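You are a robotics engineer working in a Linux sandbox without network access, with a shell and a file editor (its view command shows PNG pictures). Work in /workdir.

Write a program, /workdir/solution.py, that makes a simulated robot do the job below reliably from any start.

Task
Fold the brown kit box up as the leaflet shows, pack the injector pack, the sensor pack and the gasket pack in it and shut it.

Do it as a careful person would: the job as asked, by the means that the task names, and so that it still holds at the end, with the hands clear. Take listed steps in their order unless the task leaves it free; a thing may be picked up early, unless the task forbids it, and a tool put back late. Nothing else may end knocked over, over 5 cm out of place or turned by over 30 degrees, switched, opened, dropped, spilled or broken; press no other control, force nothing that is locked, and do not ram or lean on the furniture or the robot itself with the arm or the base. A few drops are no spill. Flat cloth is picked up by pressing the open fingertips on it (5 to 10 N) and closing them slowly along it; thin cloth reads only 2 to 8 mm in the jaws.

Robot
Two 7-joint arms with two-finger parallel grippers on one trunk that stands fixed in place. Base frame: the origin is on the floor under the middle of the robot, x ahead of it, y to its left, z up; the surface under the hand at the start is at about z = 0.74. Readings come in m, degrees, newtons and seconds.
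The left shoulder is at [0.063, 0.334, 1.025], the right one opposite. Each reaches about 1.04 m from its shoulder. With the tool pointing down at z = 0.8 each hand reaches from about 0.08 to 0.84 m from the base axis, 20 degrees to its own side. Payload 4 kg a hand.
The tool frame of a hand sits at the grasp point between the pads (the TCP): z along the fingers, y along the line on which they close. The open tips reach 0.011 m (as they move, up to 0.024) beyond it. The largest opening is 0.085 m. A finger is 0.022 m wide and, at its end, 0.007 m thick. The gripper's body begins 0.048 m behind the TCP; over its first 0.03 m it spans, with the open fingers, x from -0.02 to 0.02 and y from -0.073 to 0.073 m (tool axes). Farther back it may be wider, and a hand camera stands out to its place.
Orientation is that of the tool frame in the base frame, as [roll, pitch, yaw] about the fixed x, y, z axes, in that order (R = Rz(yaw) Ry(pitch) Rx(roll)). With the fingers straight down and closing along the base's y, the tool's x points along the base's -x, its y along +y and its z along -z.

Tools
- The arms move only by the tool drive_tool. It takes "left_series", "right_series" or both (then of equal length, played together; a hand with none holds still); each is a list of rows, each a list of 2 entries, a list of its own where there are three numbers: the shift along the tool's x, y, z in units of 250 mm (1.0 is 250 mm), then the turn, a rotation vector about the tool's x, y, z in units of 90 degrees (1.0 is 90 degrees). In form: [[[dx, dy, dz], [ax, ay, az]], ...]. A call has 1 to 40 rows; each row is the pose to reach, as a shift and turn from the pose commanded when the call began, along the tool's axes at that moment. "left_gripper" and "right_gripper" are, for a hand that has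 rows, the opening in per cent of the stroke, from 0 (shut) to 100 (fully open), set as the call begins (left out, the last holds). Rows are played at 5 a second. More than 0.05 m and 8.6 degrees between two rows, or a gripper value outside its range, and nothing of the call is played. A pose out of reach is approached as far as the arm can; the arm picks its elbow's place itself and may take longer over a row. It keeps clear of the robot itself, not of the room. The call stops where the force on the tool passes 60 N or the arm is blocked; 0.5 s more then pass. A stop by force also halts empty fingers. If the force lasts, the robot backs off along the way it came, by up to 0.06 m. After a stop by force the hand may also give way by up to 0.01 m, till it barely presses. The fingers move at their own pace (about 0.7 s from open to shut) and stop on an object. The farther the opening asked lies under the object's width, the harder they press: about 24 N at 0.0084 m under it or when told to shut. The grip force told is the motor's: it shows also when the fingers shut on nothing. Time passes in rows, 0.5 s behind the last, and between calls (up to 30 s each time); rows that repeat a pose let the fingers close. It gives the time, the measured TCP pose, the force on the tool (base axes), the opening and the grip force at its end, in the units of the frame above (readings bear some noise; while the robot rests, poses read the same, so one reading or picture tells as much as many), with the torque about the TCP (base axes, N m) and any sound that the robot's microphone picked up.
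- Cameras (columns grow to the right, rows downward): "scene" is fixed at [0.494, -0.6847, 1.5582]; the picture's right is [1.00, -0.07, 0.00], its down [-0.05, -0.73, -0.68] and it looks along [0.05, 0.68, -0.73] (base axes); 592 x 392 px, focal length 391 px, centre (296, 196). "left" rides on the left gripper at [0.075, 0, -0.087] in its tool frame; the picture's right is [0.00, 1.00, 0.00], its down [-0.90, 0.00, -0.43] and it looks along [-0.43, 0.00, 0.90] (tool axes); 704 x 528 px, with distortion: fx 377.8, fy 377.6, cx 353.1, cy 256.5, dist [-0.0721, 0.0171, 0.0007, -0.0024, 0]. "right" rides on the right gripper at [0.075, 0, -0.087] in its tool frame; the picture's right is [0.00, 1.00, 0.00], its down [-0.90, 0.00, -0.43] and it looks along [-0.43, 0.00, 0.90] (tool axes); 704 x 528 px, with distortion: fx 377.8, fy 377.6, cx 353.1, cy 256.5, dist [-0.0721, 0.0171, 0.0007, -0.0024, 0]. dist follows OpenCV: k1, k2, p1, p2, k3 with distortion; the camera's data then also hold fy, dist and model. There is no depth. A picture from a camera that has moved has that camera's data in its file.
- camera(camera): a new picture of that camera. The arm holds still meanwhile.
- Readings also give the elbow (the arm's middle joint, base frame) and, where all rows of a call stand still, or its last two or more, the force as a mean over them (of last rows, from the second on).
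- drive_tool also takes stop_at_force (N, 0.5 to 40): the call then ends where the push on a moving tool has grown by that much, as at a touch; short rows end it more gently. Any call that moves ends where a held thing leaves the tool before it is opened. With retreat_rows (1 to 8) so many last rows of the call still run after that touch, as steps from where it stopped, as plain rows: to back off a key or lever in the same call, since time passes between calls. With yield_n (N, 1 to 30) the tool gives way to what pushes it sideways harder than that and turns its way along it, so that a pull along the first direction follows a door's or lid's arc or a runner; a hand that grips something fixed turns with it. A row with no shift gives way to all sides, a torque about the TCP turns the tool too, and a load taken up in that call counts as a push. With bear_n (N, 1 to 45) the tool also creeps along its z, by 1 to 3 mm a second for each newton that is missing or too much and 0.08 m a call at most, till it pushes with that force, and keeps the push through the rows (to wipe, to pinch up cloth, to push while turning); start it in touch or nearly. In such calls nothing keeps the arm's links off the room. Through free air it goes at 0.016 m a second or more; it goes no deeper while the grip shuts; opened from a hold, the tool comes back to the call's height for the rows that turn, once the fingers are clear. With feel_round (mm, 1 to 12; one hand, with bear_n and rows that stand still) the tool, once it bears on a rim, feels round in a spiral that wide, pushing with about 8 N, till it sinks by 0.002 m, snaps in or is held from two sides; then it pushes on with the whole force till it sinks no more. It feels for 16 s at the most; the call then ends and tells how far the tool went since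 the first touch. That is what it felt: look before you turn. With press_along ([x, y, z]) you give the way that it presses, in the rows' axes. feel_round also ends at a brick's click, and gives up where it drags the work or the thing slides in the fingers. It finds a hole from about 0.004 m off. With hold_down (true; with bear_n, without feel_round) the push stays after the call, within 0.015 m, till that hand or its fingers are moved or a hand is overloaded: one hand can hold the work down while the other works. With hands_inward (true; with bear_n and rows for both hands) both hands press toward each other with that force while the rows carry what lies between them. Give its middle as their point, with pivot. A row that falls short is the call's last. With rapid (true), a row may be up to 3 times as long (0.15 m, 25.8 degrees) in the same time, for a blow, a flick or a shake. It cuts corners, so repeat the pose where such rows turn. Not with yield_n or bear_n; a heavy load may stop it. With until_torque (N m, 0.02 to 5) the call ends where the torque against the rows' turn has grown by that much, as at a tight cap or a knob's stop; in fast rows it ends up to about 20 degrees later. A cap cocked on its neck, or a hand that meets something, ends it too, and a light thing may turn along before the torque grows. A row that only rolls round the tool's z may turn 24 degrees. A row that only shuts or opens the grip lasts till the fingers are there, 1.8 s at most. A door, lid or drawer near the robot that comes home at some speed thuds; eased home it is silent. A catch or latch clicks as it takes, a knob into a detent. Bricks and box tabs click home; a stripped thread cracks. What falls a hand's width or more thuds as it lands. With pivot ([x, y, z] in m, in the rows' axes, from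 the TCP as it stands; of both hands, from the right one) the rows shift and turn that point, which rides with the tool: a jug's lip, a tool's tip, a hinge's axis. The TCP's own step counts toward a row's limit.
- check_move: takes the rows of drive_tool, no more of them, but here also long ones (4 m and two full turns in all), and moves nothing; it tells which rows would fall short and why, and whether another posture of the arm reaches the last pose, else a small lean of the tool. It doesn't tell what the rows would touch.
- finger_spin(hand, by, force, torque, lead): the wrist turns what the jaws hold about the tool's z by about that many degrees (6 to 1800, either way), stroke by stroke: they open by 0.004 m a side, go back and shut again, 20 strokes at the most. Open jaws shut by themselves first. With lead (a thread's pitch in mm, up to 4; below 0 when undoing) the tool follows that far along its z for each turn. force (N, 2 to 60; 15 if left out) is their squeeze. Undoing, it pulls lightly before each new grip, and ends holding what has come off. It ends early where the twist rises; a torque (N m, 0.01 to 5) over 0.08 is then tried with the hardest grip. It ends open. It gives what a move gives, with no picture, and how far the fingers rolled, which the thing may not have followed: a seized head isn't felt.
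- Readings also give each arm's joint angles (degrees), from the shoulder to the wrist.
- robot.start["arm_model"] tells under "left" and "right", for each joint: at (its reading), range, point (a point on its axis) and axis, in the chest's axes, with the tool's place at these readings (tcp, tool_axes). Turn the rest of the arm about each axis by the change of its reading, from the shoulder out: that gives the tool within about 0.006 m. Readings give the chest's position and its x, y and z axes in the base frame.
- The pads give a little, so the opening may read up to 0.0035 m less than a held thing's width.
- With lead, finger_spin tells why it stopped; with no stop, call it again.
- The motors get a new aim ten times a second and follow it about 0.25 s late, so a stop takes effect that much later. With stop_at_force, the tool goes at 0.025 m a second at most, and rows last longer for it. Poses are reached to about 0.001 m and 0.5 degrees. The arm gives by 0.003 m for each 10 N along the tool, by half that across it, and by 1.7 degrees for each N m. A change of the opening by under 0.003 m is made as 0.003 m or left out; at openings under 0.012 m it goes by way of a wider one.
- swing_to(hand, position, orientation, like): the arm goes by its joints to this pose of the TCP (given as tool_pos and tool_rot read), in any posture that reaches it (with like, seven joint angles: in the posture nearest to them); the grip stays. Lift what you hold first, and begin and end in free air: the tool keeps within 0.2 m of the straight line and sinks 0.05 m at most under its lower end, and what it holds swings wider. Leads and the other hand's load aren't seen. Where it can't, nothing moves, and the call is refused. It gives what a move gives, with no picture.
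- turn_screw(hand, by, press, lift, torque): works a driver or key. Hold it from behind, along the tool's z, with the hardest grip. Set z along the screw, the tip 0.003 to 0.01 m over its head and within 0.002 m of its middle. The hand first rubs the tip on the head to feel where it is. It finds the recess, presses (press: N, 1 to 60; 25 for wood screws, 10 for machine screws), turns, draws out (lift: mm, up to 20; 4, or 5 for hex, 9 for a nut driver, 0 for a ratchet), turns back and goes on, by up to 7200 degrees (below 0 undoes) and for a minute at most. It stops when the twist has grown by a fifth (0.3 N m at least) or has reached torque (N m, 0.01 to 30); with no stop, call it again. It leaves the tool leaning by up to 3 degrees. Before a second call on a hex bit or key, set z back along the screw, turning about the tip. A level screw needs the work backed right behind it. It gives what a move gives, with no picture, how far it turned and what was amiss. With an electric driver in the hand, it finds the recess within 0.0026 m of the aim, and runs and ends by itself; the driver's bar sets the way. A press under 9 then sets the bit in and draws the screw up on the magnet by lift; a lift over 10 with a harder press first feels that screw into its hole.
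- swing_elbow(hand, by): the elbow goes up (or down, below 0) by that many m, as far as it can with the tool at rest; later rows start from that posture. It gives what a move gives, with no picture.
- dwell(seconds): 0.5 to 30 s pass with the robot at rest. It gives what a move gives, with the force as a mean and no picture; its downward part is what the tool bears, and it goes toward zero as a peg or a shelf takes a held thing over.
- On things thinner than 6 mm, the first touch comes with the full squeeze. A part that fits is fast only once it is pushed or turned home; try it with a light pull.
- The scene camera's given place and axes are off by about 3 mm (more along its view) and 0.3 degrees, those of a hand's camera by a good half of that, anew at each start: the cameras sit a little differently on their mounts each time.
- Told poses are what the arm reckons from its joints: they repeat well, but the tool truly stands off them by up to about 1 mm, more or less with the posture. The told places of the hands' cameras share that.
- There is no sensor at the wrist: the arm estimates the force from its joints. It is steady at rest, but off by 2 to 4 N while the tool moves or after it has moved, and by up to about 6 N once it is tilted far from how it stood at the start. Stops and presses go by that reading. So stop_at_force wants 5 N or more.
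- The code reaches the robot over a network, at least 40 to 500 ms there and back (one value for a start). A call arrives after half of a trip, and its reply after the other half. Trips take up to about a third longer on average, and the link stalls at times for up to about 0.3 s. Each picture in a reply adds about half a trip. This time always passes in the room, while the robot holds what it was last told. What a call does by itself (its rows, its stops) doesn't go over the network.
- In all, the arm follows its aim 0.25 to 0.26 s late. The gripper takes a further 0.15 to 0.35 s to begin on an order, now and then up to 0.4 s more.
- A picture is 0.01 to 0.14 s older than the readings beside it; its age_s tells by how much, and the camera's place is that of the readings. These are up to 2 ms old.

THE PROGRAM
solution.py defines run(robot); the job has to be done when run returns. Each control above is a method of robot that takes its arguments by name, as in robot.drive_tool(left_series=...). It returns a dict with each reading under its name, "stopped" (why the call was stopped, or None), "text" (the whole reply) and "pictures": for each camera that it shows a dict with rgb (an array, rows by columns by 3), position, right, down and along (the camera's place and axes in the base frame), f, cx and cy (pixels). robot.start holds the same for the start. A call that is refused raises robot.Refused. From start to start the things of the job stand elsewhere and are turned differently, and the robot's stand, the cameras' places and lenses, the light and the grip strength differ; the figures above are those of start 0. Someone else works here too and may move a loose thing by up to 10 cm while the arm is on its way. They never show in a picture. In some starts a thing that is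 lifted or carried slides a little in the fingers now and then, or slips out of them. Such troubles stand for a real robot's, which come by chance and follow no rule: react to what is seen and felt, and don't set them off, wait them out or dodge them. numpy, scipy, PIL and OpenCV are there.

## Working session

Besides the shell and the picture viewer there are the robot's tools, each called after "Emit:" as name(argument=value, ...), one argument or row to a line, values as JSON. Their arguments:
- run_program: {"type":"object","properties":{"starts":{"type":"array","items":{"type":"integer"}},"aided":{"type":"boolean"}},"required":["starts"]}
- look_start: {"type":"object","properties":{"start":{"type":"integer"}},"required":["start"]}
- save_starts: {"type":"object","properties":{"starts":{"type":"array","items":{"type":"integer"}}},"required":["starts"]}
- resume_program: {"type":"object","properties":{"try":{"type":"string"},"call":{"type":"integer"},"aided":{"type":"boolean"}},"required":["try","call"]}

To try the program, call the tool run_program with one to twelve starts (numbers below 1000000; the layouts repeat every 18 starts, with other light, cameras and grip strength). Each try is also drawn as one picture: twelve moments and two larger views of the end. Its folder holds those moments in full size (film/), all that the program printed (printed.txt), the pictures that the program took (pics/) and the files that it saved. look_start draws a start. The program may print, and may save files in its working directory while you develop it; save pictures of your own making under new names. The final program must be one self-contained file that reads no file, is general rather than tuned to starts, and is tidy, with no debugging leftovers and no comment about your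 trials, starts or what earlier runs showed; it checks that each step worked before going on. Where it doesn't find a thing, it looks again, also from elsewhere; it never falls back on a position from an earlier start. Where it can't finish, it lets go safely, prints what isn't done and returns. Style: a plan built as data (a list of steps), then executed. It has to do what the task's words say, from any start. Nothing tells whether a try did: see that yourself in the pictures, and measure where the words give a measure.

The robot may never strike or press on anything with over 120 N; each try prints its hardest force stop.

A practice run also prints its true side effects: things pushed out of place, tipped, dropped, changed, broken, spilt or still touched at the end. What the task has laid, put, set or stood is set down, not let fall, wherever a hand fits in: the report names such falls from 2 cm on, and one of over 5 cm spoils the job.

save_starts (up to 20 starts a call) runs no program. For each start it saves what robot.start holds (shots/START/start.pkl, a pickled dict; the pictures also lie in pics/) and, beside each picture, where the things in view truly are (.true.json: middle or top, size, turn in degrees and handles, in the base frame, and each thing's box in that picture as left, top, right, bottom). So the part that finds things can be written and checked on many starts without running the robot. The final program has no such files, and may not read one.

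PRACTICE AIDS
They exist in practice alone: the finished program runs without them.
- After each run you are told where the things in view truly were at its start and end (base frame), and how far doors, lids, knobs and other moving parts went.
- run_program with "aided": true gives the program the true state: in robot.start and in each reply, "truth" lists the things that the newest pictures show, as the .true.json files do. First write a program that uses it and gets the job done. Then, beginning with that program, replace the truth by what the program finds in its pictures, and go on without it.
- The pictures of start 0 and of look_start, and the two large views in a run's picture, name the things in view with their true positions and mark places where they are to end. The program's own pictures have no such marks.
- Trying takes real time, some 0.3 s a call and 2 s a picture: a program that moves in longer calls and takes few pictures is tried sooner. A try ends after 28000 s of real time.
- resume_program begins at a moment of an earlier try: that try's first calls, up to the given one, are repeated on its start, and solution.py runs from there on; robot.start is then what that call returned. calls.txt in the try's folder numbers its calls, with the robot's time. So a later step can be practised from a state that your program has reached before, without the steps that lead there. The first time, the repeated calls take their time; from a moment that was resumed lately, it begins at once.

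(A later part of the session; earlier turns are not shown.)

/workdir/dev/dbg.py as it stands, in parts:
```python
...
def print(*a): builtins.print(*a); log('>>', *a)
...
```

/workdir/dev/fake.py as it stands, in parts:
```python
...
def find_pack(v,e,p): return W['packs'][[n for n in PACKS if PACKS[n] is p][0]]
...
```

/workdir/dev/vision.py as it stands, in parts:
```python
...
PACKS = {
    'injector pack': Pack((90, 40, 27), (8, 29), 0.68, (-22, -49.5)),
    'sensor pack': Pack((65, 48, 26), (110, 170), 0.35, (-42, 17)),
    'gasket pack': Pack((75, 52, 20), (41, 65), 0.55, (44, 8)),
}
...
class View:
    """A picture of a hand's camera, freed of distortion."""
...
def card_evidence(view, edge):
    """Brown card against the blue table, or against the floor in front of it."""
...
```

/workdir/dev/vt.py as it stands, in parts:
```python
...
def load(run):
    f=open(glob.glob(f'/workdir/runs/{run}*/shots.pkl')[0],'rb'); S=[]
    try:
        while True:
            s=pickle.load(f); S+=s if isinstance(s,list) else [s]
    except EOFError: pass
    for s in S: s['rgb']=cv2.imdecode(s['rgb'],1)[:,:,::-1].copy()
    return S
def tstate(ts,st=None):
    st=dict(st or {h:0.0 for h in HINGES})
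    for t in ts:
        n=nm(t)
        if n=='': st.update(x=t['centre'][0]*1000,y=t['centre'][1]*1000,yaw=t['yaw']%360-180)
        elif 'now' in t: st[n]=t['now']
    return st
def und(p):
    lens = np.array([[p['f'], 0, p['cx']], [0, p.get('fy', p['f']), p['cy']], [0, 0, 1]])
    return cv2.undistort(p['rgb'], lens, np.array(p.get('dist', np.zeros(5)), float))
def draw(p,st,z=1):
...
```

```bash
cd /workdir; grep -v STATE runs/034_start7/log.txt | cut -c1-230 | head -150
```

```text
== find the things #0 t=0 edge=None
  packs  sen [688.7 514.3] e[0.7 0.3] 0 | gas [ 677.6 -451.2] e[-0.4 -0.2] -0
  fit    #6 t=19 0.92 at (201,140,-24.7) err (1.2,1.3,0.3)  [0.3s]
  fit    #6 t=19 0.92 at (201,140,-24.7) err (1.0,1.3,0.3)  [0.3s]
  fit    #6 t=19 0.92 at (201,140,-24.8) err (1.3,1.3,0.2)  [0.3s]
  packs  sen [689.  515.7] e[1.  1.7] 0 | gas [ 679.4 -452.2] e[ 1.4 -1.2] -1
  packs  sen [689.7 513.1] e[ 1.7 -0.9] 1
  packs  sen [689.5 515.3] e[1.5 1.3] 1
== look at the blank #15 t=27 edge=452.0
  fit    #18 t=31 0.88 at (201,139,-24.7) err (0.6,-0.2,0.3)  [0.3s]
  packs  sen [688.3 513.3] e[ 0.3 -0.7] -0
== fold the far side up #18 t=31 edge=452.0
  fit    #23 t=42 0.84 at (164,122,-9.9) err (0.8,-0.1,0.1)  [0.3s]
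  packs  sen [688.  513.9] e[-0.  -0.1] -1
  fit    #28 t=51 0.83 at (152,120,-5.0) err (0.3,-0.7,-0.0)  [0.4s]
  packs  sen [688.  514.2] e[-0.   0.2] -0
  fit    #33 t=61 0.84 at (58,121,-2.1) err (1.0,-1.0,-0.1)  [0.3s]
  fit    #38 t=69 0.86 at (50,120,-0.8) err (0.3,-1.0,0.2)  [0.3s]
  set    #40 t=78 FS=30 box [-5.3  0.9] 1.8 tilt 2 l[6 1 0]g0.0 r[-1  0 16]g86.7
  folded #45 t=89 FBE=-28 FFE=-28 FS=146 box [-6.3  0.9] 1.8 tilt 0 l[ 1  1 13]g0.0 r[-2 -1 14]g86.7
  ! #46 stopped in row 10 (right hand): the held thing left the tool; the commanded pose is now the measured one
  fit    #50 t=98 0.82 at (46,120,0.9) err (0.5,-0.3,-0.1) FS=85/86 FFE=-9/-11 FBE=-11/-11 [1.6s]
== crease the far wing #50 t=98 edge=452.0
  set    #52 t=108 FBE=-11 FS=86 FWG=38 box [ 1.5 -0.7] -0.9 tilt 1 l[-4 -1 19]g86.4 r[ 7 -3  0]g0.0
  folded #54 t=116 FBE=-11 FS=86 FWG=166 box [ 2.5 -0.7] -0.9 tilt 0 l[-5 -1 18]g86.4 r[ 1 -1  2]g0.0
  fit    #58 t=123 0.86 at (48,120,-0.3) err (0.5,-0.3,-0.3) FS=85/86 FFE=-10/-11 FBE=-11/-11 FWG=96/94 [0.9s]
== fold the near side up #58 t=123 edge=452.0
  fit    #63 t=132 0.84 at (117,72,0.5) err (0.7,-0.5,-0.5) FS=85/85 FFE=-9/-11 FBE=-11/-11 FWG=96/94 [0.5s]
  packs  inj [672.5 396.3] e[-0.5 -1.7] 0 | sen [688.  513.1] e[-0.  -0.9] -1
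  packs  inj [671.4 397.7] e[-1.6 -0.3] 0
  held   #71 t=145 FFE=-11 FS=85 FWG=94 box [-0.7  0.5] 0.5 tilt 0 l[ 0 -4  2]g39.2 r[-1  0  0]g85.1
  down   #74 t=148 FFE=-11 FS=85 FWG=94 box [-0.7  0.5] 0.5 tilt 0 l[-1 -1  1]g39.2 r[0 0 0]g85.1
  fit    #78 t=154 0.84 at (117,72,0.6) err (0.7,-0.5,-0.4) FS=86/85 FFE=-11/-11 FBE=-12/-11 FWG=96/94 [0.5s]
  packs  inj [587.7 458.2] e[-1.3 -1.8] -1 | sen [688.1 512.6] e[ 0.1 -1.4] 0
  set    #79 t=159 FBE=-11 FFE=-11 FS=85 box [-0.7  0.5] 0.4 tilt 0 l[-7  2 18]g0.0 r[ 1 -1  0]g0.0
  folded #84 t=172 FFE=-11 FS=85 NBE=-32 NFE=-32 NS=148 box [5.3 0.4] 1.4 tilt 0 l[-1  1 11]g0.0 r[-2  1 12]g0.0
  fit    #88 t=178 0.81 at (121,72,2.4) err (1.2,-1.0,0.4) FS=86/85 NS=85 FFE=-10/-11 FBE=-11/-11 NFE=-15/-14 NBE=-14/-14 FWG=96/94 [2.5s]
  packs  inj [589.1 458.1] e[ 0.1 -1.9] 2 | sen [700.2 510.8] e[12.2 -3.2] 90
>> fold the near side up: not yet right: near side
  fit    #93 t=189 0.83 at (120,70,0.8) err (1.0,-0.3,-0.2) FS=86/85 NS=86 FFE=-10/-11 FBE=-11/-11 NFE=-15/-14 NBE=-14/-14 FWG=96/94 [0.8s]
  packs  inj [589.1 458. ] e[ 0.1 -2. ] 0 | sen [700.1 510.7] e[12.1 -3.3] 90
  set    #94 t=195 FBE=-11 FFE=-11 FS=85 NBE=-14 NFE=-14 NS=87 box [-1.   0.3] 0.2 tilt 0 l[-8  3 18]g0.0 r[-1 -1  1]g0.0
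  folded #99 t=206 FFE=-11 FS=85 NBE=-65 NFE=-68 NS=158 box [2.  0.3] 0.2 tilt 0 l[-3  1 17]g0.0 r[-4 -3 14]g0.0
  fit    #103 t=212 0.83 at (122,70,1.4) err (0.5,0.3,0.4) FS=85/85 NS=93 FFE=-10/-11 FBE=-11/-11 NFE=-38/-37 NBE=-36/-36 FWG=96/94 [2.7s]
  packs  inj [588.3 457.9] e[-0.7 -2.1] 2 | sen [699.8 511.1] e[11.8 -2.9] -89
== crease the near wing #103 t=212 edge=452.0
  set    #104 t=221 FBE=-11 FFE=-11 FS=85 FWG=94 NBE=-36 NS=94 box [-0.5 -0.3] -0.4 tilt 0 l[-3  2  9]g0.0 r[0 0 1]g0.0
  folded #106 t=230 FBE=-11 FFE=-11 FS=85 FWG=94 NBE=-36 NS=94 NWG=166 box [ 1.5 -1.3] 1.7 tilt 0 l[ 3 -2  8]g0.0 r[-1 -1  3]g0.0
  fit    #110 t=236 0.83 at (121,69,2.6) err (0.7,-0.7,-0.4) FS=85/85 NS=93 FFE=-10/-11 FBE=-11/-11 NFE=-38/-37 NBE=-36/-36 FWG=96/94 NWG=93 [1.5s]
  packs  inj [589.1 458.5] e[ 0.1 -1.5] 2 | sen [687.5 513.4] e[-0.5 -0.6] 0
== turn two ears in #110 t=236 edge=452.0
  fit    #115 t=246 0.82 at (120,70,1.3) err (1.0,0.0,0.3) FS=85/85 NS=93 FFE=-11/-11 FBE=-11/-11 NFE=-38/-37 NBE=-36/-36 FWG=96/94 NWG=93 [0.9s]
  packs  inj [588.1 458.1] e[-0.9 -1.9] 0 | sen [699.9 511. ] e[11.9 -3. ] 89
  shut   #118 t=255 FBE=-10 FS=85 FWG=94 NBE=-36 NFE=-38 NS=93 box [ 0. -0.] -0.3 tilt 0 l[ 0 -3  2]g2.9 r[0 0 0]g2.9
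  folded #120 t=264 FBE=152 FFE=-11 FS=84 FWG=94 NBE=-36 NFE=152 NS=91 box [1. 1.] -1.3 tilt 0 l[ 3 -1  4]g3.2 r[-5 -1  4]g3.2
  fit    #125 t=272 0.84 at (120,70,1.3) err (1.0,0.3,0.3) FS=84/84 NS=91 FFE=-10/-11 FBE=90/87 NFE=90/88 NBE=-36/-36 FWG=95/94 NWG=93 [2.0s]
  packs  inj [588.6 458.1] e[-0.4 -1.9] 0 | sen [687.4 514.1] e[-0.6  0.1] 1
== turn the other ears in #125 t=272 edge=452.0
  shut   #128 t=282 FFE=-10 FS=84 NBE=-36 NFE=87 NS=91 NWG=95 box [-0.  -0.3] -0.3 tilt 0 l[-1 -2  1]g2.9 r[0 1 1]g3.2
  folded #130 t=291 FBE=87 FFE=152 FS=83 NBE=152 NFE=87 NS=90 NWG=95 box [ 1.  -1.3] 1.7 tilt 0 l[-7  3  3]g3.2 r[ 5 -4  1]g3.2
  fit    #135 t=299 0.86 at (120,70,1.6) err (0.7,0.0,-0.4) FS=84/84 NS=90 FFE=89/87 FBE=89/87 NFE=89/87 NBE=90/87 FWG=96/94 NWG=93 [2.2s]
  packs  inj [587.9 458.5] e[-1.1 -1.5] 0 | sen [687.5 513.1] e[-0.5 -0.9] -1
== crease the tuck flap #135 t=299 edge=452.0
  fit    #140 t=310 0.80 at (54,70,-0.2) err (1.2,0.0,-0.2) FS=84/84 NS=89 FFE=88/87 FBE=90/87 NFE=89/87 NBE=91/87 FWG=96/94 NWG=94 [0.9s]
  packs  inj [588.6 458.2] e[-0.4 -1.8] 0
  set    #141 t=317 FBE=87 FFE=87 FS=84 FWG=94 NBE=87 NFE=87 NS=90 NWG=95 box [-0.2 -0. ] 0.2 tilt 0 l[-3  2 14]g0.0 r[-1  0  0]g0.0
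  folded #143 t=324 FBE=87 FFE=87 FS=84 FWG=94 F=98 NBE=87 NFE=87 NS=90 NWG=95 box [3.8 3. ] 0.2 tilt 0 l[ 1  1 12]g0.0 r[-1 -4  0]g0.0
  fit    #147 t=331 0.81 at (58,72,-0.2) err (0.9,0.2,-0.2) FS=84/84 NS=89 FFE=88/87 FBE=89/87 NFE=90/87 NBE=92/87 FWG=96/94 NWG=93 F=55 [1.4s]
  packs  inj [588.5 459. ] e[-0.5 -1. ] 0
== fold the front wall up #147 t=331 edge=452.0
  set    #148 t=338 FBE=87 FFE=87 FS=84 NBE=87 NFE=87 NS=90 box [-0.9 -0.2] 0.2 tilt 0 l[-1  0 -2]g0.0 r[-4 -5 16]g0.0
  folded #150 t=348 FBE=87 FFE=90 FS=91 FW=90 IW=43 NBE=87 NFE=90 NS=90 WT=98 box [1.1 0.8] -0.8 tilt 0 l[-1 -7 10]g0.0 r[-1 -2 15]g0.0
  fit    #154 t=354 0.83 at (59,72,-0.9) err (1.4,0.2,0.1) FS=87/86 NS=90 FFE=88/87 FBE=89/87 NFE=89/88 NBE=91/87 FW=51/51 WT=56/56 IW=23/21 FWG=95/94 NWG=94 F=55 [1.3s]
  packs  inj [588.3 458. ] e[-0.7 -2. ] -0
== roll the inner wall in #154 t=354 edge=452.0
  set    #155 t=361 FBE=87 FFE=87 FS=86 FW=51 IW=24 NBE=87 NFE=88 NS=90 WT=66 box [-1.4 -0.2] -0.1 tilt 0 l[-1  0 -1]g46.1 r[-3 -2 12]g0.0
  down   #156 t=364 FBE=87 FFE=94 FS=89 FW=90 IW=30 NBE=87 NFE=90 NS=90 WT=84 box [-1.4 -0.2] -0.1 tilt 0 l[ 0 -2  4]g46.1 r[-3 -2 12]g0.0
  ! #157 stopped in row 4 (left hand): the held thing left the tool; the commanded pose is now the measured one
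  24     #159 t=368 FBE=87 FFE=90 FS=90 FW=89 IW=60 NBE=87 NFE=90 NS=90 WT=97 box [-0.4  0.8] -0.1 tilt 0 l[-1  0  8]g24.3 r[-3  0 14]g0.0
  shut   #161 t=370 FBE=87 FFE=92 FS=90 FW=91 IW=90 NBE=87 NFE=92 NS=90 WT=77 box [-0.4  0.8] -0.1 tilt 0 l[-3  2 11]g20.3 r[-3 -1 13]g0.0
  rock   #162 t=372 FBE=87 FFE=90 FS=88 FW=89 IW=97 NBE=87 NFE=90 NS=90 WT=74 box [-0.4  0.8] -0.1 tilt 0 l[ 1 -1  2]g15.7 r[-3 -1 14]g0.0
  rock   #163 t=373 FBE=87 FFE=91 FS=88 FW=90 IW=104 NBE=87 NFE=91 NS=90 WT=69 box [-0.4  0.8] -0.1 tilt 0 l[1 2 6]g14.4 r[-3  0 13]g0.0
  rock   #164 t=374 FBE=87 FFE=90 FS=88 FW=90 IW=109 NBE=87 NFE=90 NS=90 WT=70 box [-0.4  0.8] -0.1 tilt 0 l[ 1 -5  4]g12.0 r[-3 -1 13]g0.0
  rock   #165 t=376 FBE=87 FFE=90 FS=88 FW=90 IW=106 NBE=87 NFE=90 NS=90 WT=75 box [-0.4  0.8] -0.1 tilt 0 l[2 2 5]g10.4 r[-3  0 13]g0.0
  open   #168 t=383 FBE=87 FFE=90 FS=89 FW=90 IW=102 NBE=87 NFE=90 NS=90 WT=77 box [-1.4 -0.2] -0.1 tilt 0 l[ 1 -2 -2]g24.3 r[-1  0 -1]g0.0
  ! #169 heard: click, click
  fit    #172 t=394 0.80 at (58,72,-0.3) err (-1.1,-0.8,0.7) FS=87/89 NS=91 FFE=86/90 FBE=92/87 NFE=107/90 NBE=92/87 FW=88/90 WT=90/89 IW=90/90 FWG=95/94 NWG=94 F=55 [1.8s]
  packs  inj [588.7 458.6] e[-0.3 -1.4] 0
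== take the front as locked #172 t=394 edge=452.0
== start the back wall #172 t=394 edge=452.0
  folded #174 t=405 BW=47 FBE=87 FS=89 FW=90 IW=90 L=5 NBE=87 NFE=90 NS=90 NWG=95 WT=89 box [ 3.1 -0.2] 0.3 tilt 0 l[-3  1 18]g0.0 r[-4 -4 -1]g0.0
  fit    #178 t=411 0.83 at (61,73,0.6) err (1.4,0.2,-0.4) FS=90 NS=90 FFE=90/90 FBE=89/87 NFE=90/90 NBE=88/87 FW=90/90 WT=90/89 IW=90/90 BW=13/12 FWG=96/94 NWG=95/95 F=55 [1.2s]
  packs  inj [588.4 458.3] e[-0.6 -1.7] 0
== fold the back wall up #178 t=411 edge=452.0
  fit    #186 t=424 0.83 at (130,41,0.0) err (1.0,1.2,0.0) FS=90 NS=90 FFE=90/90 FBE=87/87 NFE=90/90 NBE=88/87 FW=90/90 WT=90/88 IW=90/91 BW=12/12 FWG=96/94 NWG=97/95 F=56 [0.8s]
  packs  inj [588.5 457.6] e[-0.5 -2.4] 1
  up     #191 t=440 BW=87 FBE=89 FFE=90 FWG=94 FW=90 IW=92 L=6 NBE=90 NFE=90 NWG=95 WT=88 box [ 0.  -0.2] 0.0 tilt 0 l[1 0 0]g9.6 r[-2 -3  0]g0.0
  firm   #191 t=440 BW=87 FBE=89 FFE=90 FWG=94 FW=90 IW=92 L=6 NBE=90 NFE=90 NWG=95 WT=88 box [ 0.  -0.2] 0.0 tilt 0 l[1 0 0]g9.6 r[-2 -3  0]g0.0
  fit    #198 t=453 0.81 at (130,42,0.0) err (1.0,0.9,0.0) FS=90 NS=90 FFE=90/90 FBE=88/87 NFE=90 NBE=88/87 FW=90/90 WT=90/88 IW=90/92 BW=32/33 FWG=96/94 NWG=93/95 F=51/54 [1.1s]
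  packs  inj [588.9 457.9] e[-0.1 -2.1] 0
== pack the injector pack #198 t=453 edge=452.0
  packs  inj [587.  459.3] e[-2.  -0.7] 1
  held   #203 t=463 BW=33 FFE=90 FS=89 FWG=94 F=54 FW=90 IW=92 NFE=90 NWG=95 WT=88 box [-1.  -0.9] 0.0 tilt 0 l[ 0 -3  3]g39.7 r[ 0  0 -1]g85.1
  down   #206 t=471 BW=33 FBE=87 FFE=90 FS=89 FW=90 IW=92 NBE=87 NFE=90 NS=90 WT=88 box [-1.  -0.9] 0.0 tilt 0 l[0 0 2]g39.7 r[ 0  0 -1]g85.1
  fit    #210 t=476 0.81 at (130,42,-0.1) err (1.3,0.9,-0.1) FS=90 NS=90 FFE=90/90 FBE=88/87 NFE=90 NBE=88/87 FW=90/90 WT=90/88 IW=90/92 BW=32/33 FWG=96/94 NWG=93/95 F=52/54 [0.7s]
  packs  inj [560.5  -7.5] e[-1.5  0.5] 1
== pack the sensor pack #210 t=476 edge=452.0
  packs  sen [688.7 512.7] e[ 0.7 -1.3] 1
  held   #215 t=486 BW=33 FFE=90 FWG=94 F=54 FW=90 IW=92 NFE=90 NWG=95 WT=88 box [-1.3 -0.9] 0.1 tilt 0 l[ 0 -1  0]g47.2 r[ 0 -1  0]g85.1
  down   #218 t=495 BW=33 FBE=87 FFE=90 FS=89 F=54 FW=90 IW=92 NBE=87 NFE=90 NS=90 WT=88 box [-1.3 -0.9] 0.1 tilt 0 l[-2 -1  3]g47.2 r[ 0 -1  0]g85.1
  fit    #222 t=500 0.85 at (130,42,-0.1) err (1.3,0.9,-0.1) FS=90 NS=90 FFE=90/90 FBE=88/87 NFE=90 NBE=88/87 FW=90/90 WT=90/88 IW=90/92 BW=32/33 FWG=96/94 NWG=94/95 F=52/54 [0.5s]
  packs  inj [560.9  -7.5] e[-1.1  0.5] 0 | sen [535.5  55.5] e[-3.5 -3.5] 3
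== pack the gasket pack #222 t=500 edge=452.0
  packs  gas [ 676.6 -450. ] e[-1.4  1. ] -0
  held   #227 t=510 BW=33 FBE=87 FFE=90 FWG=94 F=54 FW=90 IW=92 NFE=90 NWG=95 WT=88 box [-1.3 -0.9] 0.1 tilt 0 l[ 1 -3  2]g85.1 r[-1 -1  0]g50.9
  down   #230 t=520 BW=33 FBE=87 FFE=90 FS=89 FWG=94 FW=90 IW=92 NBE=87 NFE=90 NS=90 WT=88 box [-1.3 -0.9] 0.1 tilt 0 l[ 0 -1  0]g85.1 r[-1  0  2]g51.2
  fit    #234 t=524 0.85 at (130,42,-0.1) err (1.3,1.2,-0.1) FS=90 NS=90 FFE=90/90 FBE=88/87 NFE=90/90 NBE=88 FW=90/90 WT=90/88 IW=90/92 BW=32/33 FWG=95/94 NWG=94/95 F=51/54 [0.8s]
  packs  inj [562.7  -9.2] e[ 0.7 -1.2] 2 | sen [535.3  55.4] e[-3.7 -3.6] 2 | gas [627.8  47.5] e[-0.2 -1.5] 0
== shut the lid #234 t=524 edge=452.0
  up     #237 t=539 BW=88 FBE=90 FFE=90 FWG=94 FW=90 IW=92 L=3 NBE=90 NFE=90 NWG=95 WT=88 box [-1.3 -0.2] 0.1 tilt 0 l[ 0 -1 -1]g60.5 r[-2 -1 -1]g0.0
  lid    #239 t=544 BW=90 FBE=90 FFE=90 FWG=94 F=53 FW=90 IW=92 L=56 NBE=90 NFE=90 WT=88 box [-0.3  2.8] 0.1 tilt 0 l[0 0 0]g60.5 r[-3 -4 12]g0.0
  flap   #240 t=545 BW=90 FBE=90 FFE=90 FWG=94 F=54 FW=90 IW=92 L=65 NBE=90 NWG=95 WT=88 box [-0.3  2.8] 0.1 tilt 0 l[-1  0  2]g0.0 r[-2 -2  9]g0.0
  back   #241 t=547 BW=90 FBE=90 FFE=90 FWG=94 F=56 FW=90 IW=92 L=64 NBE=90 NFE=90 WT=88 box [-0.3  1.8] 0.1 tilt 0 l[0 0 2]g0.0 r[-1  0  0]g0.0
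  push   #243 t=550 BW=90 FBE=90 FFE=90 FWG=94 F=108 FW=90 IW=92 L=67 NBE=90 NFE=90 WT=88 box [-0.3 -0.2] 1.1 tilt 0 l[-1  4  1]g0.0 r[-1 -6  0]g0.0
  in     #244 t=552 BW=90 FBE=90 FFE=90 FWG=94 F=111 FW=90 IW=92 L=79 NBE=90 NFE=90 WT=88 box [-0.3  0.8] 1.1 tilt 0 l[-1  3  0]g0.0 r[-1 -5  0]g0.0
  shut   #247 t=560 BW=58 FBE=87 FFE=90 FS=89 FW=90 IW=92 L=35 NBE=88 NFE=90 NS=90 WT=88 box [-1.3 25.8] 1.1 tilt 0 l[ 0 -1  1]g0.0 r[-1  0  0]g0.0
  fit    #252 t=572 0.65 at (130,70,0.8) err (1.3,1.9,-0.2) FS=90 NS=90 FFE=90/90 FBE=86/87 NFE=90/90 NBE=87 FW=90/90 WT=90/88 IW=90/92 BW=36/49 L=58/40 FWG=94/94 NWG=60/95 F=33/62 [3.5s]
  packs  inj [563.9  16.7] e[ 0.9 -2.3] -0 | sen [535.3  82.5] e[-3.7 -2.5] 1 | gas [628.2  74.7] e[ 1.2 -1.3] 1
>> shut the lid: not yet right: back wall, lid
  fit    #260 t=587 0.74 at (130,40,0.0) err (1.0,-0.2,0.0) FS=90 NS=90 FFE=90/90 FBE=89/87 NFE=90 NBE=90/87 FW=90/90 WT=90/87 IW=90/92 BW=32/47 L=58/40 FWG=94/94 NWG=94/95 F=54/62 [1.4s]
  packs  inj [563.3 -11.2] e[ 1.3 -2.2] 0 | sen [535.4  53.8] e[-3.6 -3.2] 4 | gas [628.4  45.8] e[ 0.4 -2.2] 0
  up     #263 t=604 BW=70 FBE=88 FFE=90 FWG=94 FW=90 IW=92 L=46 NBE=89 NFE=90 NWG=95 WT=87 box [-1.   0.2] 0.0 tilt 0 l[0 1 0]g60.5 r[-1 -1  0]g0.0
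  lid    #265 t=608 BW=86 FBE=89 FFE=90 FWG=93 F=61 FW=90 IW=92 L=80 NBE=89 NFE=90 WT=87 box [-1.   0.2] 0.0 tilt 0 l[ 1  1 -1]g60.5 r[-2  1  7]g0.0
  flap   #266 t=609 BW=87 FBE=89 FFE=90 FWG=93 F=61 FW=90 IW=92 L=82 NBE=89 NWG=95 WT=87 box [-1.   0.2] 0.0 tilt 0 l[-1  0  0]g0.0 r[-2  2  6]g0.0
  back   #267 t=611 BW=84 FBE=89 FFE=90 FWG=93 F=66 FW=90 IW=92 L=66 NBE=89 NFE=90 WT=87 box [-1.   1.2] 0.0 tilt 0 l[-2 -1  2]g0.0 r[-1 -1  1]g0.0
  push   #270 t=614 BW=84 FBE=89 FFE=90 FWG=93 F=101 FW=90 IW=92 L=67 NBE=89 NFE=90 WT=87 box [-2.   3.2] 0.0 tilt 0 l[-3 -1 -1]g0.0 r[-1 -1  0]g0.0
  in     #271 t=616 BW=86 FBE=89 FFE=90 FWG=93 F=101 FW=90 IW=92 L=77 NBE=89 NFE=90 WT=87 box [-2.   2.2] 0.0 tilt 0 l[-1 -1  1]g0.0 r[-1 -1  0]g0.0
  shut   #274 t=624 BW=58 FBE=87 FFE=90 FS=89 F=117 FW=90 IW=92 L=62 NBE=88 NFE=90 WT=87 box [-1.  25.2] 0.0 tilt 0 l[0 0 2]g0.0 r[-2 -2 -1]g0.0
  fit    #279 t=636 0.65 at (131,66,-0.2) err (1.8,1.1,-0.2) FS=90 NS=90 FFE=90/90 FBE=87/87 NFE=90/90 NBE=87 FW=90/90 WT=90/87 IW=90/92 BW=33/49 L=63/45 FWG=93/93 NWG=90/95 F=37/68 [2.8s]
  packs  inj [563.6  11.4] e[ 0.6 -2.6] -0 | sen [536.8  78.3] e[-3.2 -2.7] 2 | gas [628.9  69.4] e[ 0.9 -1.6] 1
>> shut the lid: not yet right: back wall, lid
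  fit    #287 NONE true (array([580.,  40.]), np.float64(0.0))
  fit    #290 t=655 0.63 at (130,42,0.4) err (2.0,1.9,0.4) FS=90 NS=90 FFE=90 FBE=85/87 NFE=90/90 NBE=88/87 FW=90/90 WT=90/87 IW=90/92 BW=35/48 L=61/45 FWG=92/93 NWG=94/95 F=48/68 [3.9s]
  packs  inj [563.5 -12.9] e[ 1.5 -2.9] 2 | sen [537.1  52.8] e[-1.9 -3.2] 3 | gas [628.7  44. ] e[ 1.7 -3. ] 1
  up     #293 t=674 BW=68 FBE=88 FFE=90 FWG=93 FW=90 IW=92 L=50 NBE=88 NFE=90 NWG=95 WT=87 box [-2.   0.1] -0.4 tilt 0 l[ 0 -2  1]g60.0 r[1 0 0]g0.0
  lid    #295 t=678 BW=86 FBE=89 FFE=90 FWG=92 F=68 FW=90 IW=92 L=78 NBE=89 NFE=90 WT=87 box [-2.   0.1] -0.4 tilt 0 l[ 0 -2  1]g60.0 r[1 1 7]g0.0
  flap   #296 t=680 BW=86 FBE=89 FFE=90 FWG=92 F=68 FW=90 IW=92 L=81 NBE=89 NWG=94 WT=87 box [-2.   0.1] -0.4 tilt 0 l[ 0 -1  1]g0.0 r[0 0 6]g0.0
  back   #297 t=682 BW=48 FBE=87 FFE=90 FWG=92 FW=90 IW=92 L=44 NBE=87 NFE=90 NWG=94 WT=87 box [-2.8 33.1] 0.6 tilt 0 l[0 0 0]g0.0 r[0 0 2]g0.0
  push   #299 t=684 BW=50 FBE=87 FFE=90 FWG=92 FW=90 IW=92 L=44 NBE=87 NFE=90 NWG=94 WT=87 box [-2.8 37.1] 0.6 tilt 0 l[-2 -2 -2]g0.0 r[0 0 1]g0.0
  in     #300 t=686 BW=50 FBE=87 FFE=90 FS=89 FWG=92 FW=90 IW=92 L=44 NBE=87 NFE=90 WT=87 box [-2.8 37.1] 0.6 tilt 0 l[-2 -2 -1]g0.0 r[0 1 2]g0.0
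```

```bash
cd /workdir && sed -i 's/^if out: log.*//' dev/dbg.py; for s in 12 4; do echo "#### $s"; grep -v "STATE\|packs " runs/034_start$s/log.txt | grep -v "^  set\|^  rock" | cut -c1-200 | awk 'NR<=75' | sed -e 's/FFE=[-0-9/]* //; s/FBE=[-0-9/]* //' | grep -v "^  fit .*\[0\.[0-9]s\]" ; done | head -110
```

```text
#### 12
== find the things #0 t=0 edge=None
== look at the blank #15 t=26 edge=402.0
== fold the far side up #18 t=30 edge=402.0
  folded #35 t=69 FS=149 box [-4.4  1.7] 0.8 tilt 0 l[ 1  0 16]g0.0 r[-3 -3 23]g87.1
  fit    #39 NONE true (array([452., 121.]), np.float64(-1.0))
  fit    #42 t=79 0.65 at (51,121,-0.8) err (2.8,-0.1,0.2) FS=85 FWG=22/0 NWG=5/0 [5.5s]
== crease the far wing #42 t=79 edge=404.0
  folded #46 t=100 FS=87 FWG=162 box [-1.8  0.1] -1.2 tilt 0 l[-3  1 24]g85.9 r[ 1 -2  4]g0.0
  fit    #50 t=107 0.64 at (52,121,-1.3) err (3.3,0.2,0.7) FS=86/87 FWG=93/93 NWG=7 [1.3s]
== fold the near side up #50 t=107 edge=404.0
  folded #60 t=136 FS=87 NBE=-63 NFE=-63 NS=156 box [3.3 0.4] 1.5 tilt 0 l[ 2 -1 18]g0.0 r[-7 -3  8]g0.0
  fit    #64 NONE true (array([524.,  95.]), np.float64(2.0))
  fit    #67 t=147 0.63 at (124,95,2.2) err (4.2,-0.2,0.2) FS=86 NS=90 NFE=-37/-33 NBE=-38/-33 FWG=92/93 NWG=4/0 [6.4s]
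== crease the near wing #67 t=147 edge=402.0
  fit    #72 t=163 0.64 at (117,96,0.7) err (3.0,-0.4,0.7) FS=86/87 NS=87 NFE=-34/-33 NBE=-36/-33 FWG=93/92 NWG=4 [1.0s]
  folded #75 t=178 FS=87 FWG=92 NBE=-33 NS=91 NWG=169 box [-1.  -1.6] 1.3 tilt 0 l[ 3 -1 10]g0.0 r[-1  0  3]g0.0
  fit    #79 t=186 0.69 at (114,95,1.6) err (2.5,-0.2,0.6) FS=86/87 NS=87 NFE=-34/-33 NBE=-35/-33 FWG=93/92 NWG=95 [1.3s]
== turn two ears in #79 t=186 edge=404.0
  shut   #82 t=196 FS=85 FWG=92 NBE=-33 NFE=-33 NS=87 box [-0.5  0.2] 0.4 tilt 0 l[ 0 -2  1]g2.9 r[-2 -2 -1]g2.9
  ! #83 right hand out of reach, approached as far as the arm can: row 16 (row 16: joint 7 at its end (1 is at the shoulder); short by 0.006 m and 10.0 degrees)
>> turn two ears in: a pose was out of reach
  ! #85 right hand out of reach, approached as far as the arm can: row 2 (row 2: joint 7 at its end (1 is at the shoulder); short by 0.015 m and 1.0 degrees)
  ! #87 right hand out of reach, approached as far as the arm can: row 2 (row 2: joint 7 at its end (1 is at the shoulder); short by 0.014 m and 1.0 degrees)
  ! #89 right hand out of reach, approached as far as the arm can: row 2 (row 2: joint 7 at its end (1 is at the shoulder); short by 0.015 m and 1.0 degrees)
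  fit    #92 t=210 0.76 at (108,102,5.2) err (1.5,0.3,0.2) FS=83/85 NS=82 NFE=48/44 NBE=-34/-33 FWG=88/92 NWG=95 [6.4s]
  shut   #100 t=233 FS=84 FWG=92 NFE=45 NS=85 box [ 0.5 -0.4] -0.9 tilt 0 l[ 1 -2  2]g3.1 r[-3  1  1]g2.9
  ! #101 right hand out of reach, approached as far as the arm can: row 10 (row 10: joint 7 at its end (1 is at the shoulder); short by 0.002 m and 4.0 degrees)
>> turn two ears in: a pose was out of reach
  ! #103 right hand out of reach, approached as far as the arm can: row 1 (row 1: joint 7 at its end (1 is at the shoulder); short by 0.005 m and 0.0 degrees)
  ! #105 right hand out of reach, approached as far as the arm can: row 1 (row 1: joint 7 at its end (1 is at the shoulder); short by 0.005 m and 0.0 degrees)
  ! #107 right hand out of reach, approached as far as the arm can: row 1 (row 1: joint 7 at its end (1 is at the shoulder); short by 0.006 m and 0.0 degrees)
  ! #108 right hand out of reach, approached as far as the arm can: row 1 (row 1: joint 7 at its end (1 is at the shoulder); short by 0.008 m and 0.0 degrees)
>> turn two ears in: a pose was out of reach
  ! #110 right hand out of reach, approached as far as the arm can: row 1 (row 1: joint 7 at its end (1 is at the shoulder); short by 0.007 m and 0.0 degrees)
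  ! #112 right hand out of reach, approached as far as the arm can: row 1 (row 1: joint 7 at its end (1 is at the shoulder); short by 0.007 m and 0.0 degrees)
  ! #114 right hand out of reach, approached as far as the arm can: row 1 (row 1: joint 7 at its end (1 is at the shoulder); short by 0.007 m and 0.0 degrees)
  fit    #117 t=253 0.69 at (120,96,2.3) err (2.7,0.7,0.3) FS=83/83 NS=83 NFE=45/46 NBE=-36/-33 FWG=93/92 NWG=92 [6.5s]
  fit    #122 t=268 0.72 at (120,95,0.7) err (3.0,-0.1,-0.3) FS=83/83 NS=83 NFE=45/46 NBE=-36/-33 FWG=93/92 NWG=95 [1.1s]
  shut   #125 t=276 FS=83 FWG=92 NFE=45 NS=84 box [-2.  -0.9] -0.7 tilt 0 l[ 1 -1  1]g2.9 r[ 0  0 -2]g2.9
  ! #126 right hand out of reach, approached as far as the arm can: row 10 (row 10: joint 7 at its end (1 is at the shoulder); short by 0.003 m and 5.0 degrees)
>> turn two ears in: a pose was out of reach
  ! #128 right hand out of reach, approached as far as the arm can: row 1 (row 1: joint 7 at its end (1 is at the shoulder); short by 0.006 m and 0.0 degrees)
  ! #130 right hand out of reach, approached as far as the arm can: row 1 (row 1: joint 7 at its end (1 is at the shoulder); short by 0.005 m and 0.0 degrees)
  ! #132 right hand out of reach, approached as far as the arm can: row 2 (row 2: joint 7 at its end (1 is at the shoulder); short by 0.015 m and 1.0 degrees)
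  ! #134 right hand out of reach, approached as far as the arm can: row 1 (row 1: joint 7 at its end (1 is at the shoulder); short by 0.006 m and 0.0 degrees)
  ! #136 right hand out of reach, approached as far as the arm can: row 1 (row 1: joint 7 at its end (1 is at the shoulder); short by 0.007 m and 0.0 degrees)
  ! #138 right hand out of reach, approached as far as the arm can: row 1 (row 1: joint 7 at its end (1 is at the shoulder); short by 0.007 m and 0.0 degrees)
>> Stopped (turn two ears in). Not done: turn two ears in; turn the other ears in; crease the tuck flap; fold the front wall up; roll the inner wall in; take the front as locked; start the back wall; 
#### 4
== find the things #0 t=0 edge=None
== look at the blank #9 t=24 edge=302.0
== fold the far side up #12 t=28 edge=302.0
  held   #20 t=41  box [-3.   0.4] 0.4 tilt 0 l[-1  0  0]g47.2 r[-1 -1 -1]g85.2
  down   #23 t=46  box [-3.   0.4] 0.4 tilt 0 l[ 1 -1  3]g47.2 r[-1  0  0]g85.2
  folded #44 t=96 FS=151 box [-5.1  0.1] 0.3 tilt 0 l[8 6 8]g0.0 r[-3 -4 26]g86.4
  ! #45 stopped in row 10 (right hand): the held thing left the tool; the commanded pose is now the measured one
  fit    #49 t=104 0.64 at (40,120,1.4) err (1.4,1.0,0.4) FS=86/89 [1.6s]
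== crease the far wing #49 t=104 edge=306.0
  folded #58 t=133 FS=89 FWG=165 box [-1.5 -1. ] -1.2 tilt 0 l[-4  0 28]g86.8 r[ 2 -1  3]g0.0
  ! #59 stopped in row 10 (left hand): the held thing left the tool; the commanded pose is now the measured one
== fold the near side up #63 t=141 edge=306.0
  folded #74 t=174 FS=88 NBE=-66 NFE=-67 NS=157 box [ 0.8 -0.8] 0.6 tilt 0 l[-1  1 22]g0.0 r[-8  0  6]g0.0
  fit    #78 t=180 0.64 at (125,148,1.4) err (4.4,1.5,0.4) FS=89/88 NS=92 NFE=-38/-36 NBE=-41/-36 FWG=95/95 [2.3s]
== crease the near wing #78 t=180 edge=304.0
  folded #81 t=198 FS=88 FWG=95 NBE=-36 NS=93 NWG=169 box [-1.5 -2.5] 0.6 tilt 0 l[ 1 -1 15]g0.0 r[-2  1  2]g0.0
  fit    #85 t=204 0.66 at (127,147,2.1) err (3.8,1.2,0.1) FS=88/88 NS=92 NFE=-37/-36 NBE=-40/-36 FWG=89/95 NWG=96 [1.8s]
== turn two ears in #85 t=204 edge=304.0
  shut   #88 t=216 FS=87 FWG=95 NBE=-36 NFE=-37 NS=92 box [-0.8 -0.2] -0.1 tilt 0 l[ 0  0 -1]g2.8 r[ 0  0 -1]g2.8
  folded #90 t=226 FS=86 FWG=95 NBE=-36 NFE=152 NS=91 box [0.3 1.8] -1.1 tilt 0 l[5 4 1]g3.2 r[-5 -4  2]g3.2
  fit    #95 t=234 0.67 at (128,150,2.6) err (3.3,1.9,0.6) FS=87/87 NS=91 NFE=90/88 NBE=-41/-36 FWG=95/95 NWG=94 [2.1s]
== turn the other ears in #95 t=234 edge=304.0
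  shut   #103 t=257 FS=86 NBE=-40 NFE=88 NS=92 NWG=97 box [-2.  -1.7] -0.4 tilt 0 l[0 0 1]g3.2 r[-1  0  0]g2.8
  folded #106 t=272 FS=85 NBE=150 NFE=88 NS=90 NWG=97 box [1.  3.3] 1.6 tilt 0 l[-4  1  2]g3.2 r[ 5 -2  0]g3.6
  fit    #111 t=281 0.65 at (122,148,0.7) err (4.1,1.9,0.7) FS=85/85 NS=90 NFE=89/88 NBE=89/87 FWG=95/95 NWG=92 [2.0s]
== crease the tuck flap #111 t=281 edge=304.0
  fit    #116 t=293 0.62 at (54,67,0.1) err (3.5,1.7,0.1) FS=84/85 NS=88 NFE=89/88 NBE=92/86 FWG=94/95 NWG=96 [1.0s]
  folded #119 t=309 FS=85 FWG=95 F=105 NBE=86 NFE=88 NS=91 NWG=97 box [-3.5 -1.7] -0.1 tilt 0 l[-3  2 22]g0.0 r[ 0 -2 -1]g0.0
  fit    #123 t=316 0.65 at (51,66,0.4) err (3.2,1.4,0.4) FS=84/85 NS=91 NFE=88/88 NBE=90/86 FWG=95/95 NWG=95 F=57 [1.6s]
== fold the front wall up #123 t=316 edge=306.0
  folded #126 t=335 FS=91 FW=90 IW=51 NBE=86 NFE=90 NS=91 WT=98 box [-3.2 -0.4] -0.4 tilt 0 l[ 0 -4 11]g0.0 r[-2 -4 20]g0.0
  fit    #130 t=341 0.67 at (50,67,0.2) err (1.5,0.7,0.2) FS=86/89 NS=90 NFE=87/88 NBE=91/86 FW=51/51 WT=56/56 IW=23/27 FWG=87/95 NWG=98 F=57 [1.9s]
== roll the inner wall in #130 t=341 edge=304.0
  down   #132 t=352 FS=89 FW=87 IW=35 NBE=86 NFE=90 NS=91 WT=84 box [-1.5 -1.7] -0.2 tilt 0 l[0 2 4]g46.0 r[-1 -2 17]g0.0
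  ! #133 stopped in row 4 (left hand): the held thing left the tool; the commanded pose is now the measured one
  24     #135 t=358 FS=90 FW=90 IW=58 NBE=86 NFE=90 NS=91 WT=98 box [-0.5  2.3] -0.2 tilt 0 l[ 1  5 10]g24.8 r[-4 -2 18]g0.0
  shut   #137 t=361 FS=90 FW=91 IW=79 NBE=86 NFE=93 NS=91 WT=84 box [-0.5  2.3] -0.2 tilt 0 l[-1  9 23]g22.8 r[-4 -2 19]g0.0
  open   #144 t=375 FS=89 FW=90 IW=102 NBE=86 NFE=90 NS=91 WT=77 box [-0.5  2.3] -0.2 tilt 0 l[0 1 0]g24.4 r[ 0  1 -2]g0.0
  ! #145 heard: click, click
  fit    #148 t=386 0.67 at (52,70,0.7) err (1.5,0.7,0.7) FS=87/89 NS=90 NFE=108/90 NBE=89/86 FW=88/90 WT=90/92 IW=90/88 FWG=88/95 NWG=97 F=57 [1.8s]
== take the front as locked #148 t=386 edge=306.0
== start the back wall #148 t=386 edge=306.0
  ! #165 right hand out of reach, approached as far as the arm can: row 10 (row 10: joint 7 at its end (1 is at the shoulder); short by 0.023 m and 0.0 degrees)
>> start the back wall: a pose was out of reach
  fit    #171 t=432 0.68 at (53,110,0.2) err (4.0,1.9,0.2) FS=90/89 NS=90 NFE=90/90 NBE=88/86 FW=90/90 WT=90/89 IW=90/90 FWG=95/95 NWG=97 F=58 [3.2s]
  ! #172 right hand out of reach, approached as far as the arm can: row 10 (row 10: joint 7 at its end (1 is at the shoulder); short by 0.023 m and 0.0 degrees)
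>> start the back wall: a pose was out of reach
  fit    #178 t=451 0.68 at (53,110,0.2) err (3.7,1.9,0.2) FS=90/89 NS=90 NFE=90/90 NBE=88/86 FW=90/90 WT=90/89 IW=90/90 FWG=94/95 NWG=96 F=57 [3.0s]
  ! #179 right hand out of reach, approached as far as the arm can: row 10 (row 10: joint 7 at its end (1 is at the shoulder); short by 0.023 m and 0.0 degrees)
>> start the back wall: a pose was out of reach
  fit    #185 t=470 0.67 at (53,110,0.2) err (3.7,2.2,0.2) FS=90/89 NS=90 NFE=90/90 NBE=87/86 FW=90/90 WT=90/89 IW=90/90 FWG=94/95 NWG=96 F=57 [2.8s]
  ! #186 right hand out of reach, approached as far as the arm can: row 10 (row 10: joint 7 at its end (1 is at the shoulder); short by 0.02 m and 0.0 degrees)
>> start the back wall: a pose was out of reach
>> Stopped (start the back wall). Not done: start the back wall; fold the back wall up; pack the injector pack; pack the sensor pack; pack the gasket pack; shut the lid
```

```bash
cd /workdir && cat > /tmp/t3.py <<'E'
exec(open('/workdir/dev/vt.py').read())
ims=[]
for run,call in (('034_start12',79),('034_start4',85)):
    S=[s for s in load(run) if s['call'] in (call-1,call)]
    st=tstate(S[0]['truth']+S[1]['truth'],S[0]['state']); st['near side']=90; st['near wing']=95
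    print(S[0]['call'],{k:round(v) for k,v in st.items()})
    v=View(S[1]); e=card_evidence(v,S[0]['edge'])
    ims.append(np.hstack([draw(S[1],st),cv2.cvtColor(np.uint8(cv2.resize(e,(704,528))*127+128),cv2.COLOR_GRAY2BGR)]))
cv2.imwrite('/tmp/v.png',np.vstack(ims))
E
python3 /tmp/t3.py
```

```text
78 {'x': 515, 'y': 95, 'yaw': 1, 'far side': 87, 'near side': 90, 'far front ear': -15, 'far back ear': -15, 'near front ear': -33, 'near back ear': -33, 'front wall': 0, 'wall top': 0, 'inner wall': 0, 'back wall': 0, 'lid': 0, 'far wing': 92, 'near wing': 95, 'flap': -2, 'fit': 1}
84 {'x': 427, 'y': 146, 'yaw': 2, 'far side': 88, 'near side': 90, 'far front ear': -21, 'far back ear': -21, 'near front ear': -36, 'near back ear': -36, 'front wall': 0, 'wall top': 0, 'inner wall': 0, 'back wall': 0, 'lid': 0, 'far wing': 95, 'near wing': 95, 'flap': 0, 'fit': 1}
```

View /tmp/v.png

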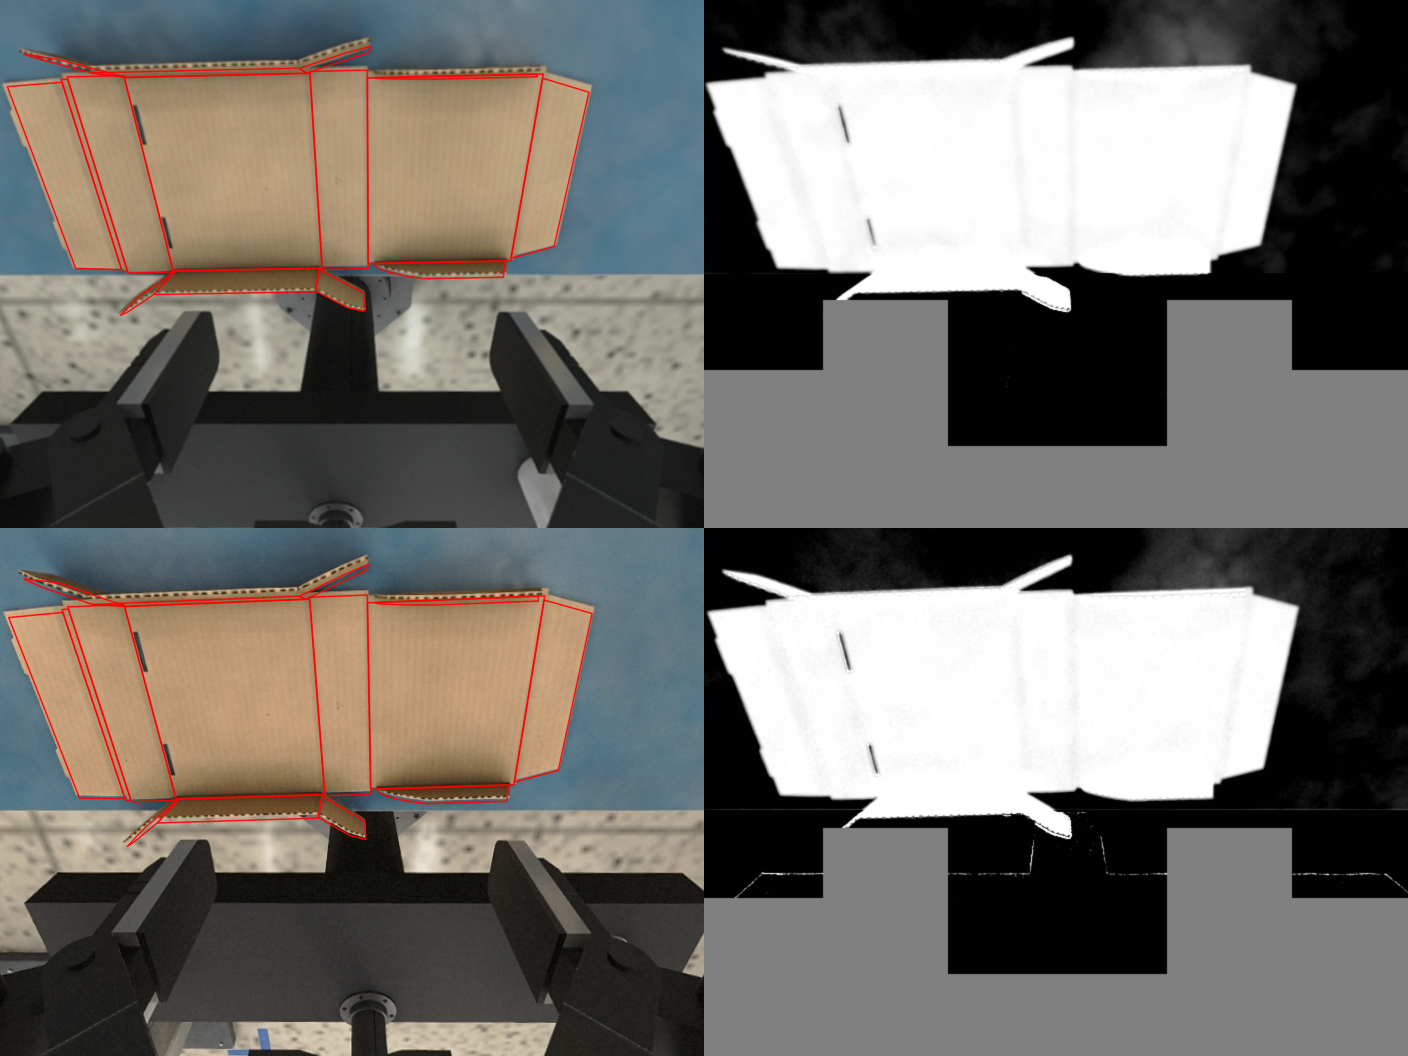

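```bash
cd /workdir && python3 - <<'E'
import pickle,numpy as np
for n in (12,4,7,2,10):
    s=pickle.load(open(f'shots/{n}/start.pkl','rb'))
    print(n,s['left_joint angles'],s['right_joint angles'],s['left_tool_rot'],s['right_tool_rot'])
print(s['arm_model']['left']['range'],s['arm_model']['right']['range'])
E
cat > /tmp/t3.py <<'E'
exec(open('/workdir/dev/vt.py').read())
S=load('034_start2')
ims=[]
for s in S:
    T={t['name']:t for t in s['truth']}
    if 'injector pack' in T and s['hand']=='left' and len(ims)<6 and (s['call']<12 or 195<s['call']):
        b=T['injector pack']['box']; c=((b[0]+b[2])//2,(b[1]+b[3])//2); x=np.clip(c[0]-90,0,524); y=np.clip(c[1]-70,0,388)
        v=View(s); h,sa,va=cv2.split(v.hsv); p=PACKS['injector pack']
        m=(h>p.hue[0])&(h<p.hue[1])&(sa>p.saturation)&(va>.1)&v.clear
        ims.append(cv2.resize(np.vstack([und(s)[y:y+140,x:x+180,::-1],cv2.cvtColor(np.uint8(m[y:y+140,x:x+180]*255),cv2.COLOR_GRAY2BGR)]),None,fx=1.3,fy=1.3)); print(s['call'],find_pack([v],352,p) is not None)
cv2.imwrite('/tmp/v.png',np.hstack(ims))
E
python3 /tmp/t3.py
```

```text
12 [28.8, 31.5, 66.8, 86.4, -29.1, 81.2, -140.6] [-0.2, 34.4, -40.0, 76.5, 21.9, 76.7, 140.3] [180.0, 0.0, 180.0] [179.8, 0.1, -179.9]
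4 [-14.2, 23.2, -40.8, 80.8, 15.1, 81.4, 153.6] [11.5, 20.3, -26.3, 78.7, 8.9, 83.0, 142.7] [180.0, 0.1, 179.9] [180.0, 0.1, -179.9]
7 [114.7, -39.1, 74.0, 95.5, 37.5, 95.7, 139.4] [12.3, 20.9, -25.8, 79.3, 9.0, 81.8, 142.1] [-180.0, 0.1, 180.0] [180.0, 0.0, -180.0]
2 [-26.0, 25.7, -52.7, 90.2, 21.0, 74.6, 150.4] [-18.3, 31.1, -55.3, 82.5, 25.6, 79.7, 142.3] [180.0, 0.0, 180.0] [180.0, 0.0, -180.0]
10 [29.3, 29.9, 46.3, 86.9, -22.3, 72.6, -160.3] [-2.7, 20.2, -40.9, 85.8, 13.3, 79.0, 141.1] [-179.9, 0.1, -179.8] [180.0, 0.0, -180.0]
[[-175.0, 175.0], [-126.0, 126.0], [-175.0, 175.0], [2.0, 145.0], [-175.0, 175.0], [-117.0, 117.0], [-175.0, 175.0]] [[-175.0, 175.0], [-126.0, 126.0], [-175.0, 175.0], [2.0, 145.0], [-175.0, 175.0], [-117.0, 117.0], [-175.0, 175.0]]Traceback (most recent call last):
  File "/tmp/t3.py", line 7, in <module>
    b=T['injector pack']['box']; c=((b[0]+b[2])//2,(b[1]+b[3])//2); x=np.clip(c[0]-90,0,524); y=np.clip(c[1]-70,0,388)
      ~~~~~~~~~~~~~~~~~~^^^^^^^
KeyError: 'box'
```

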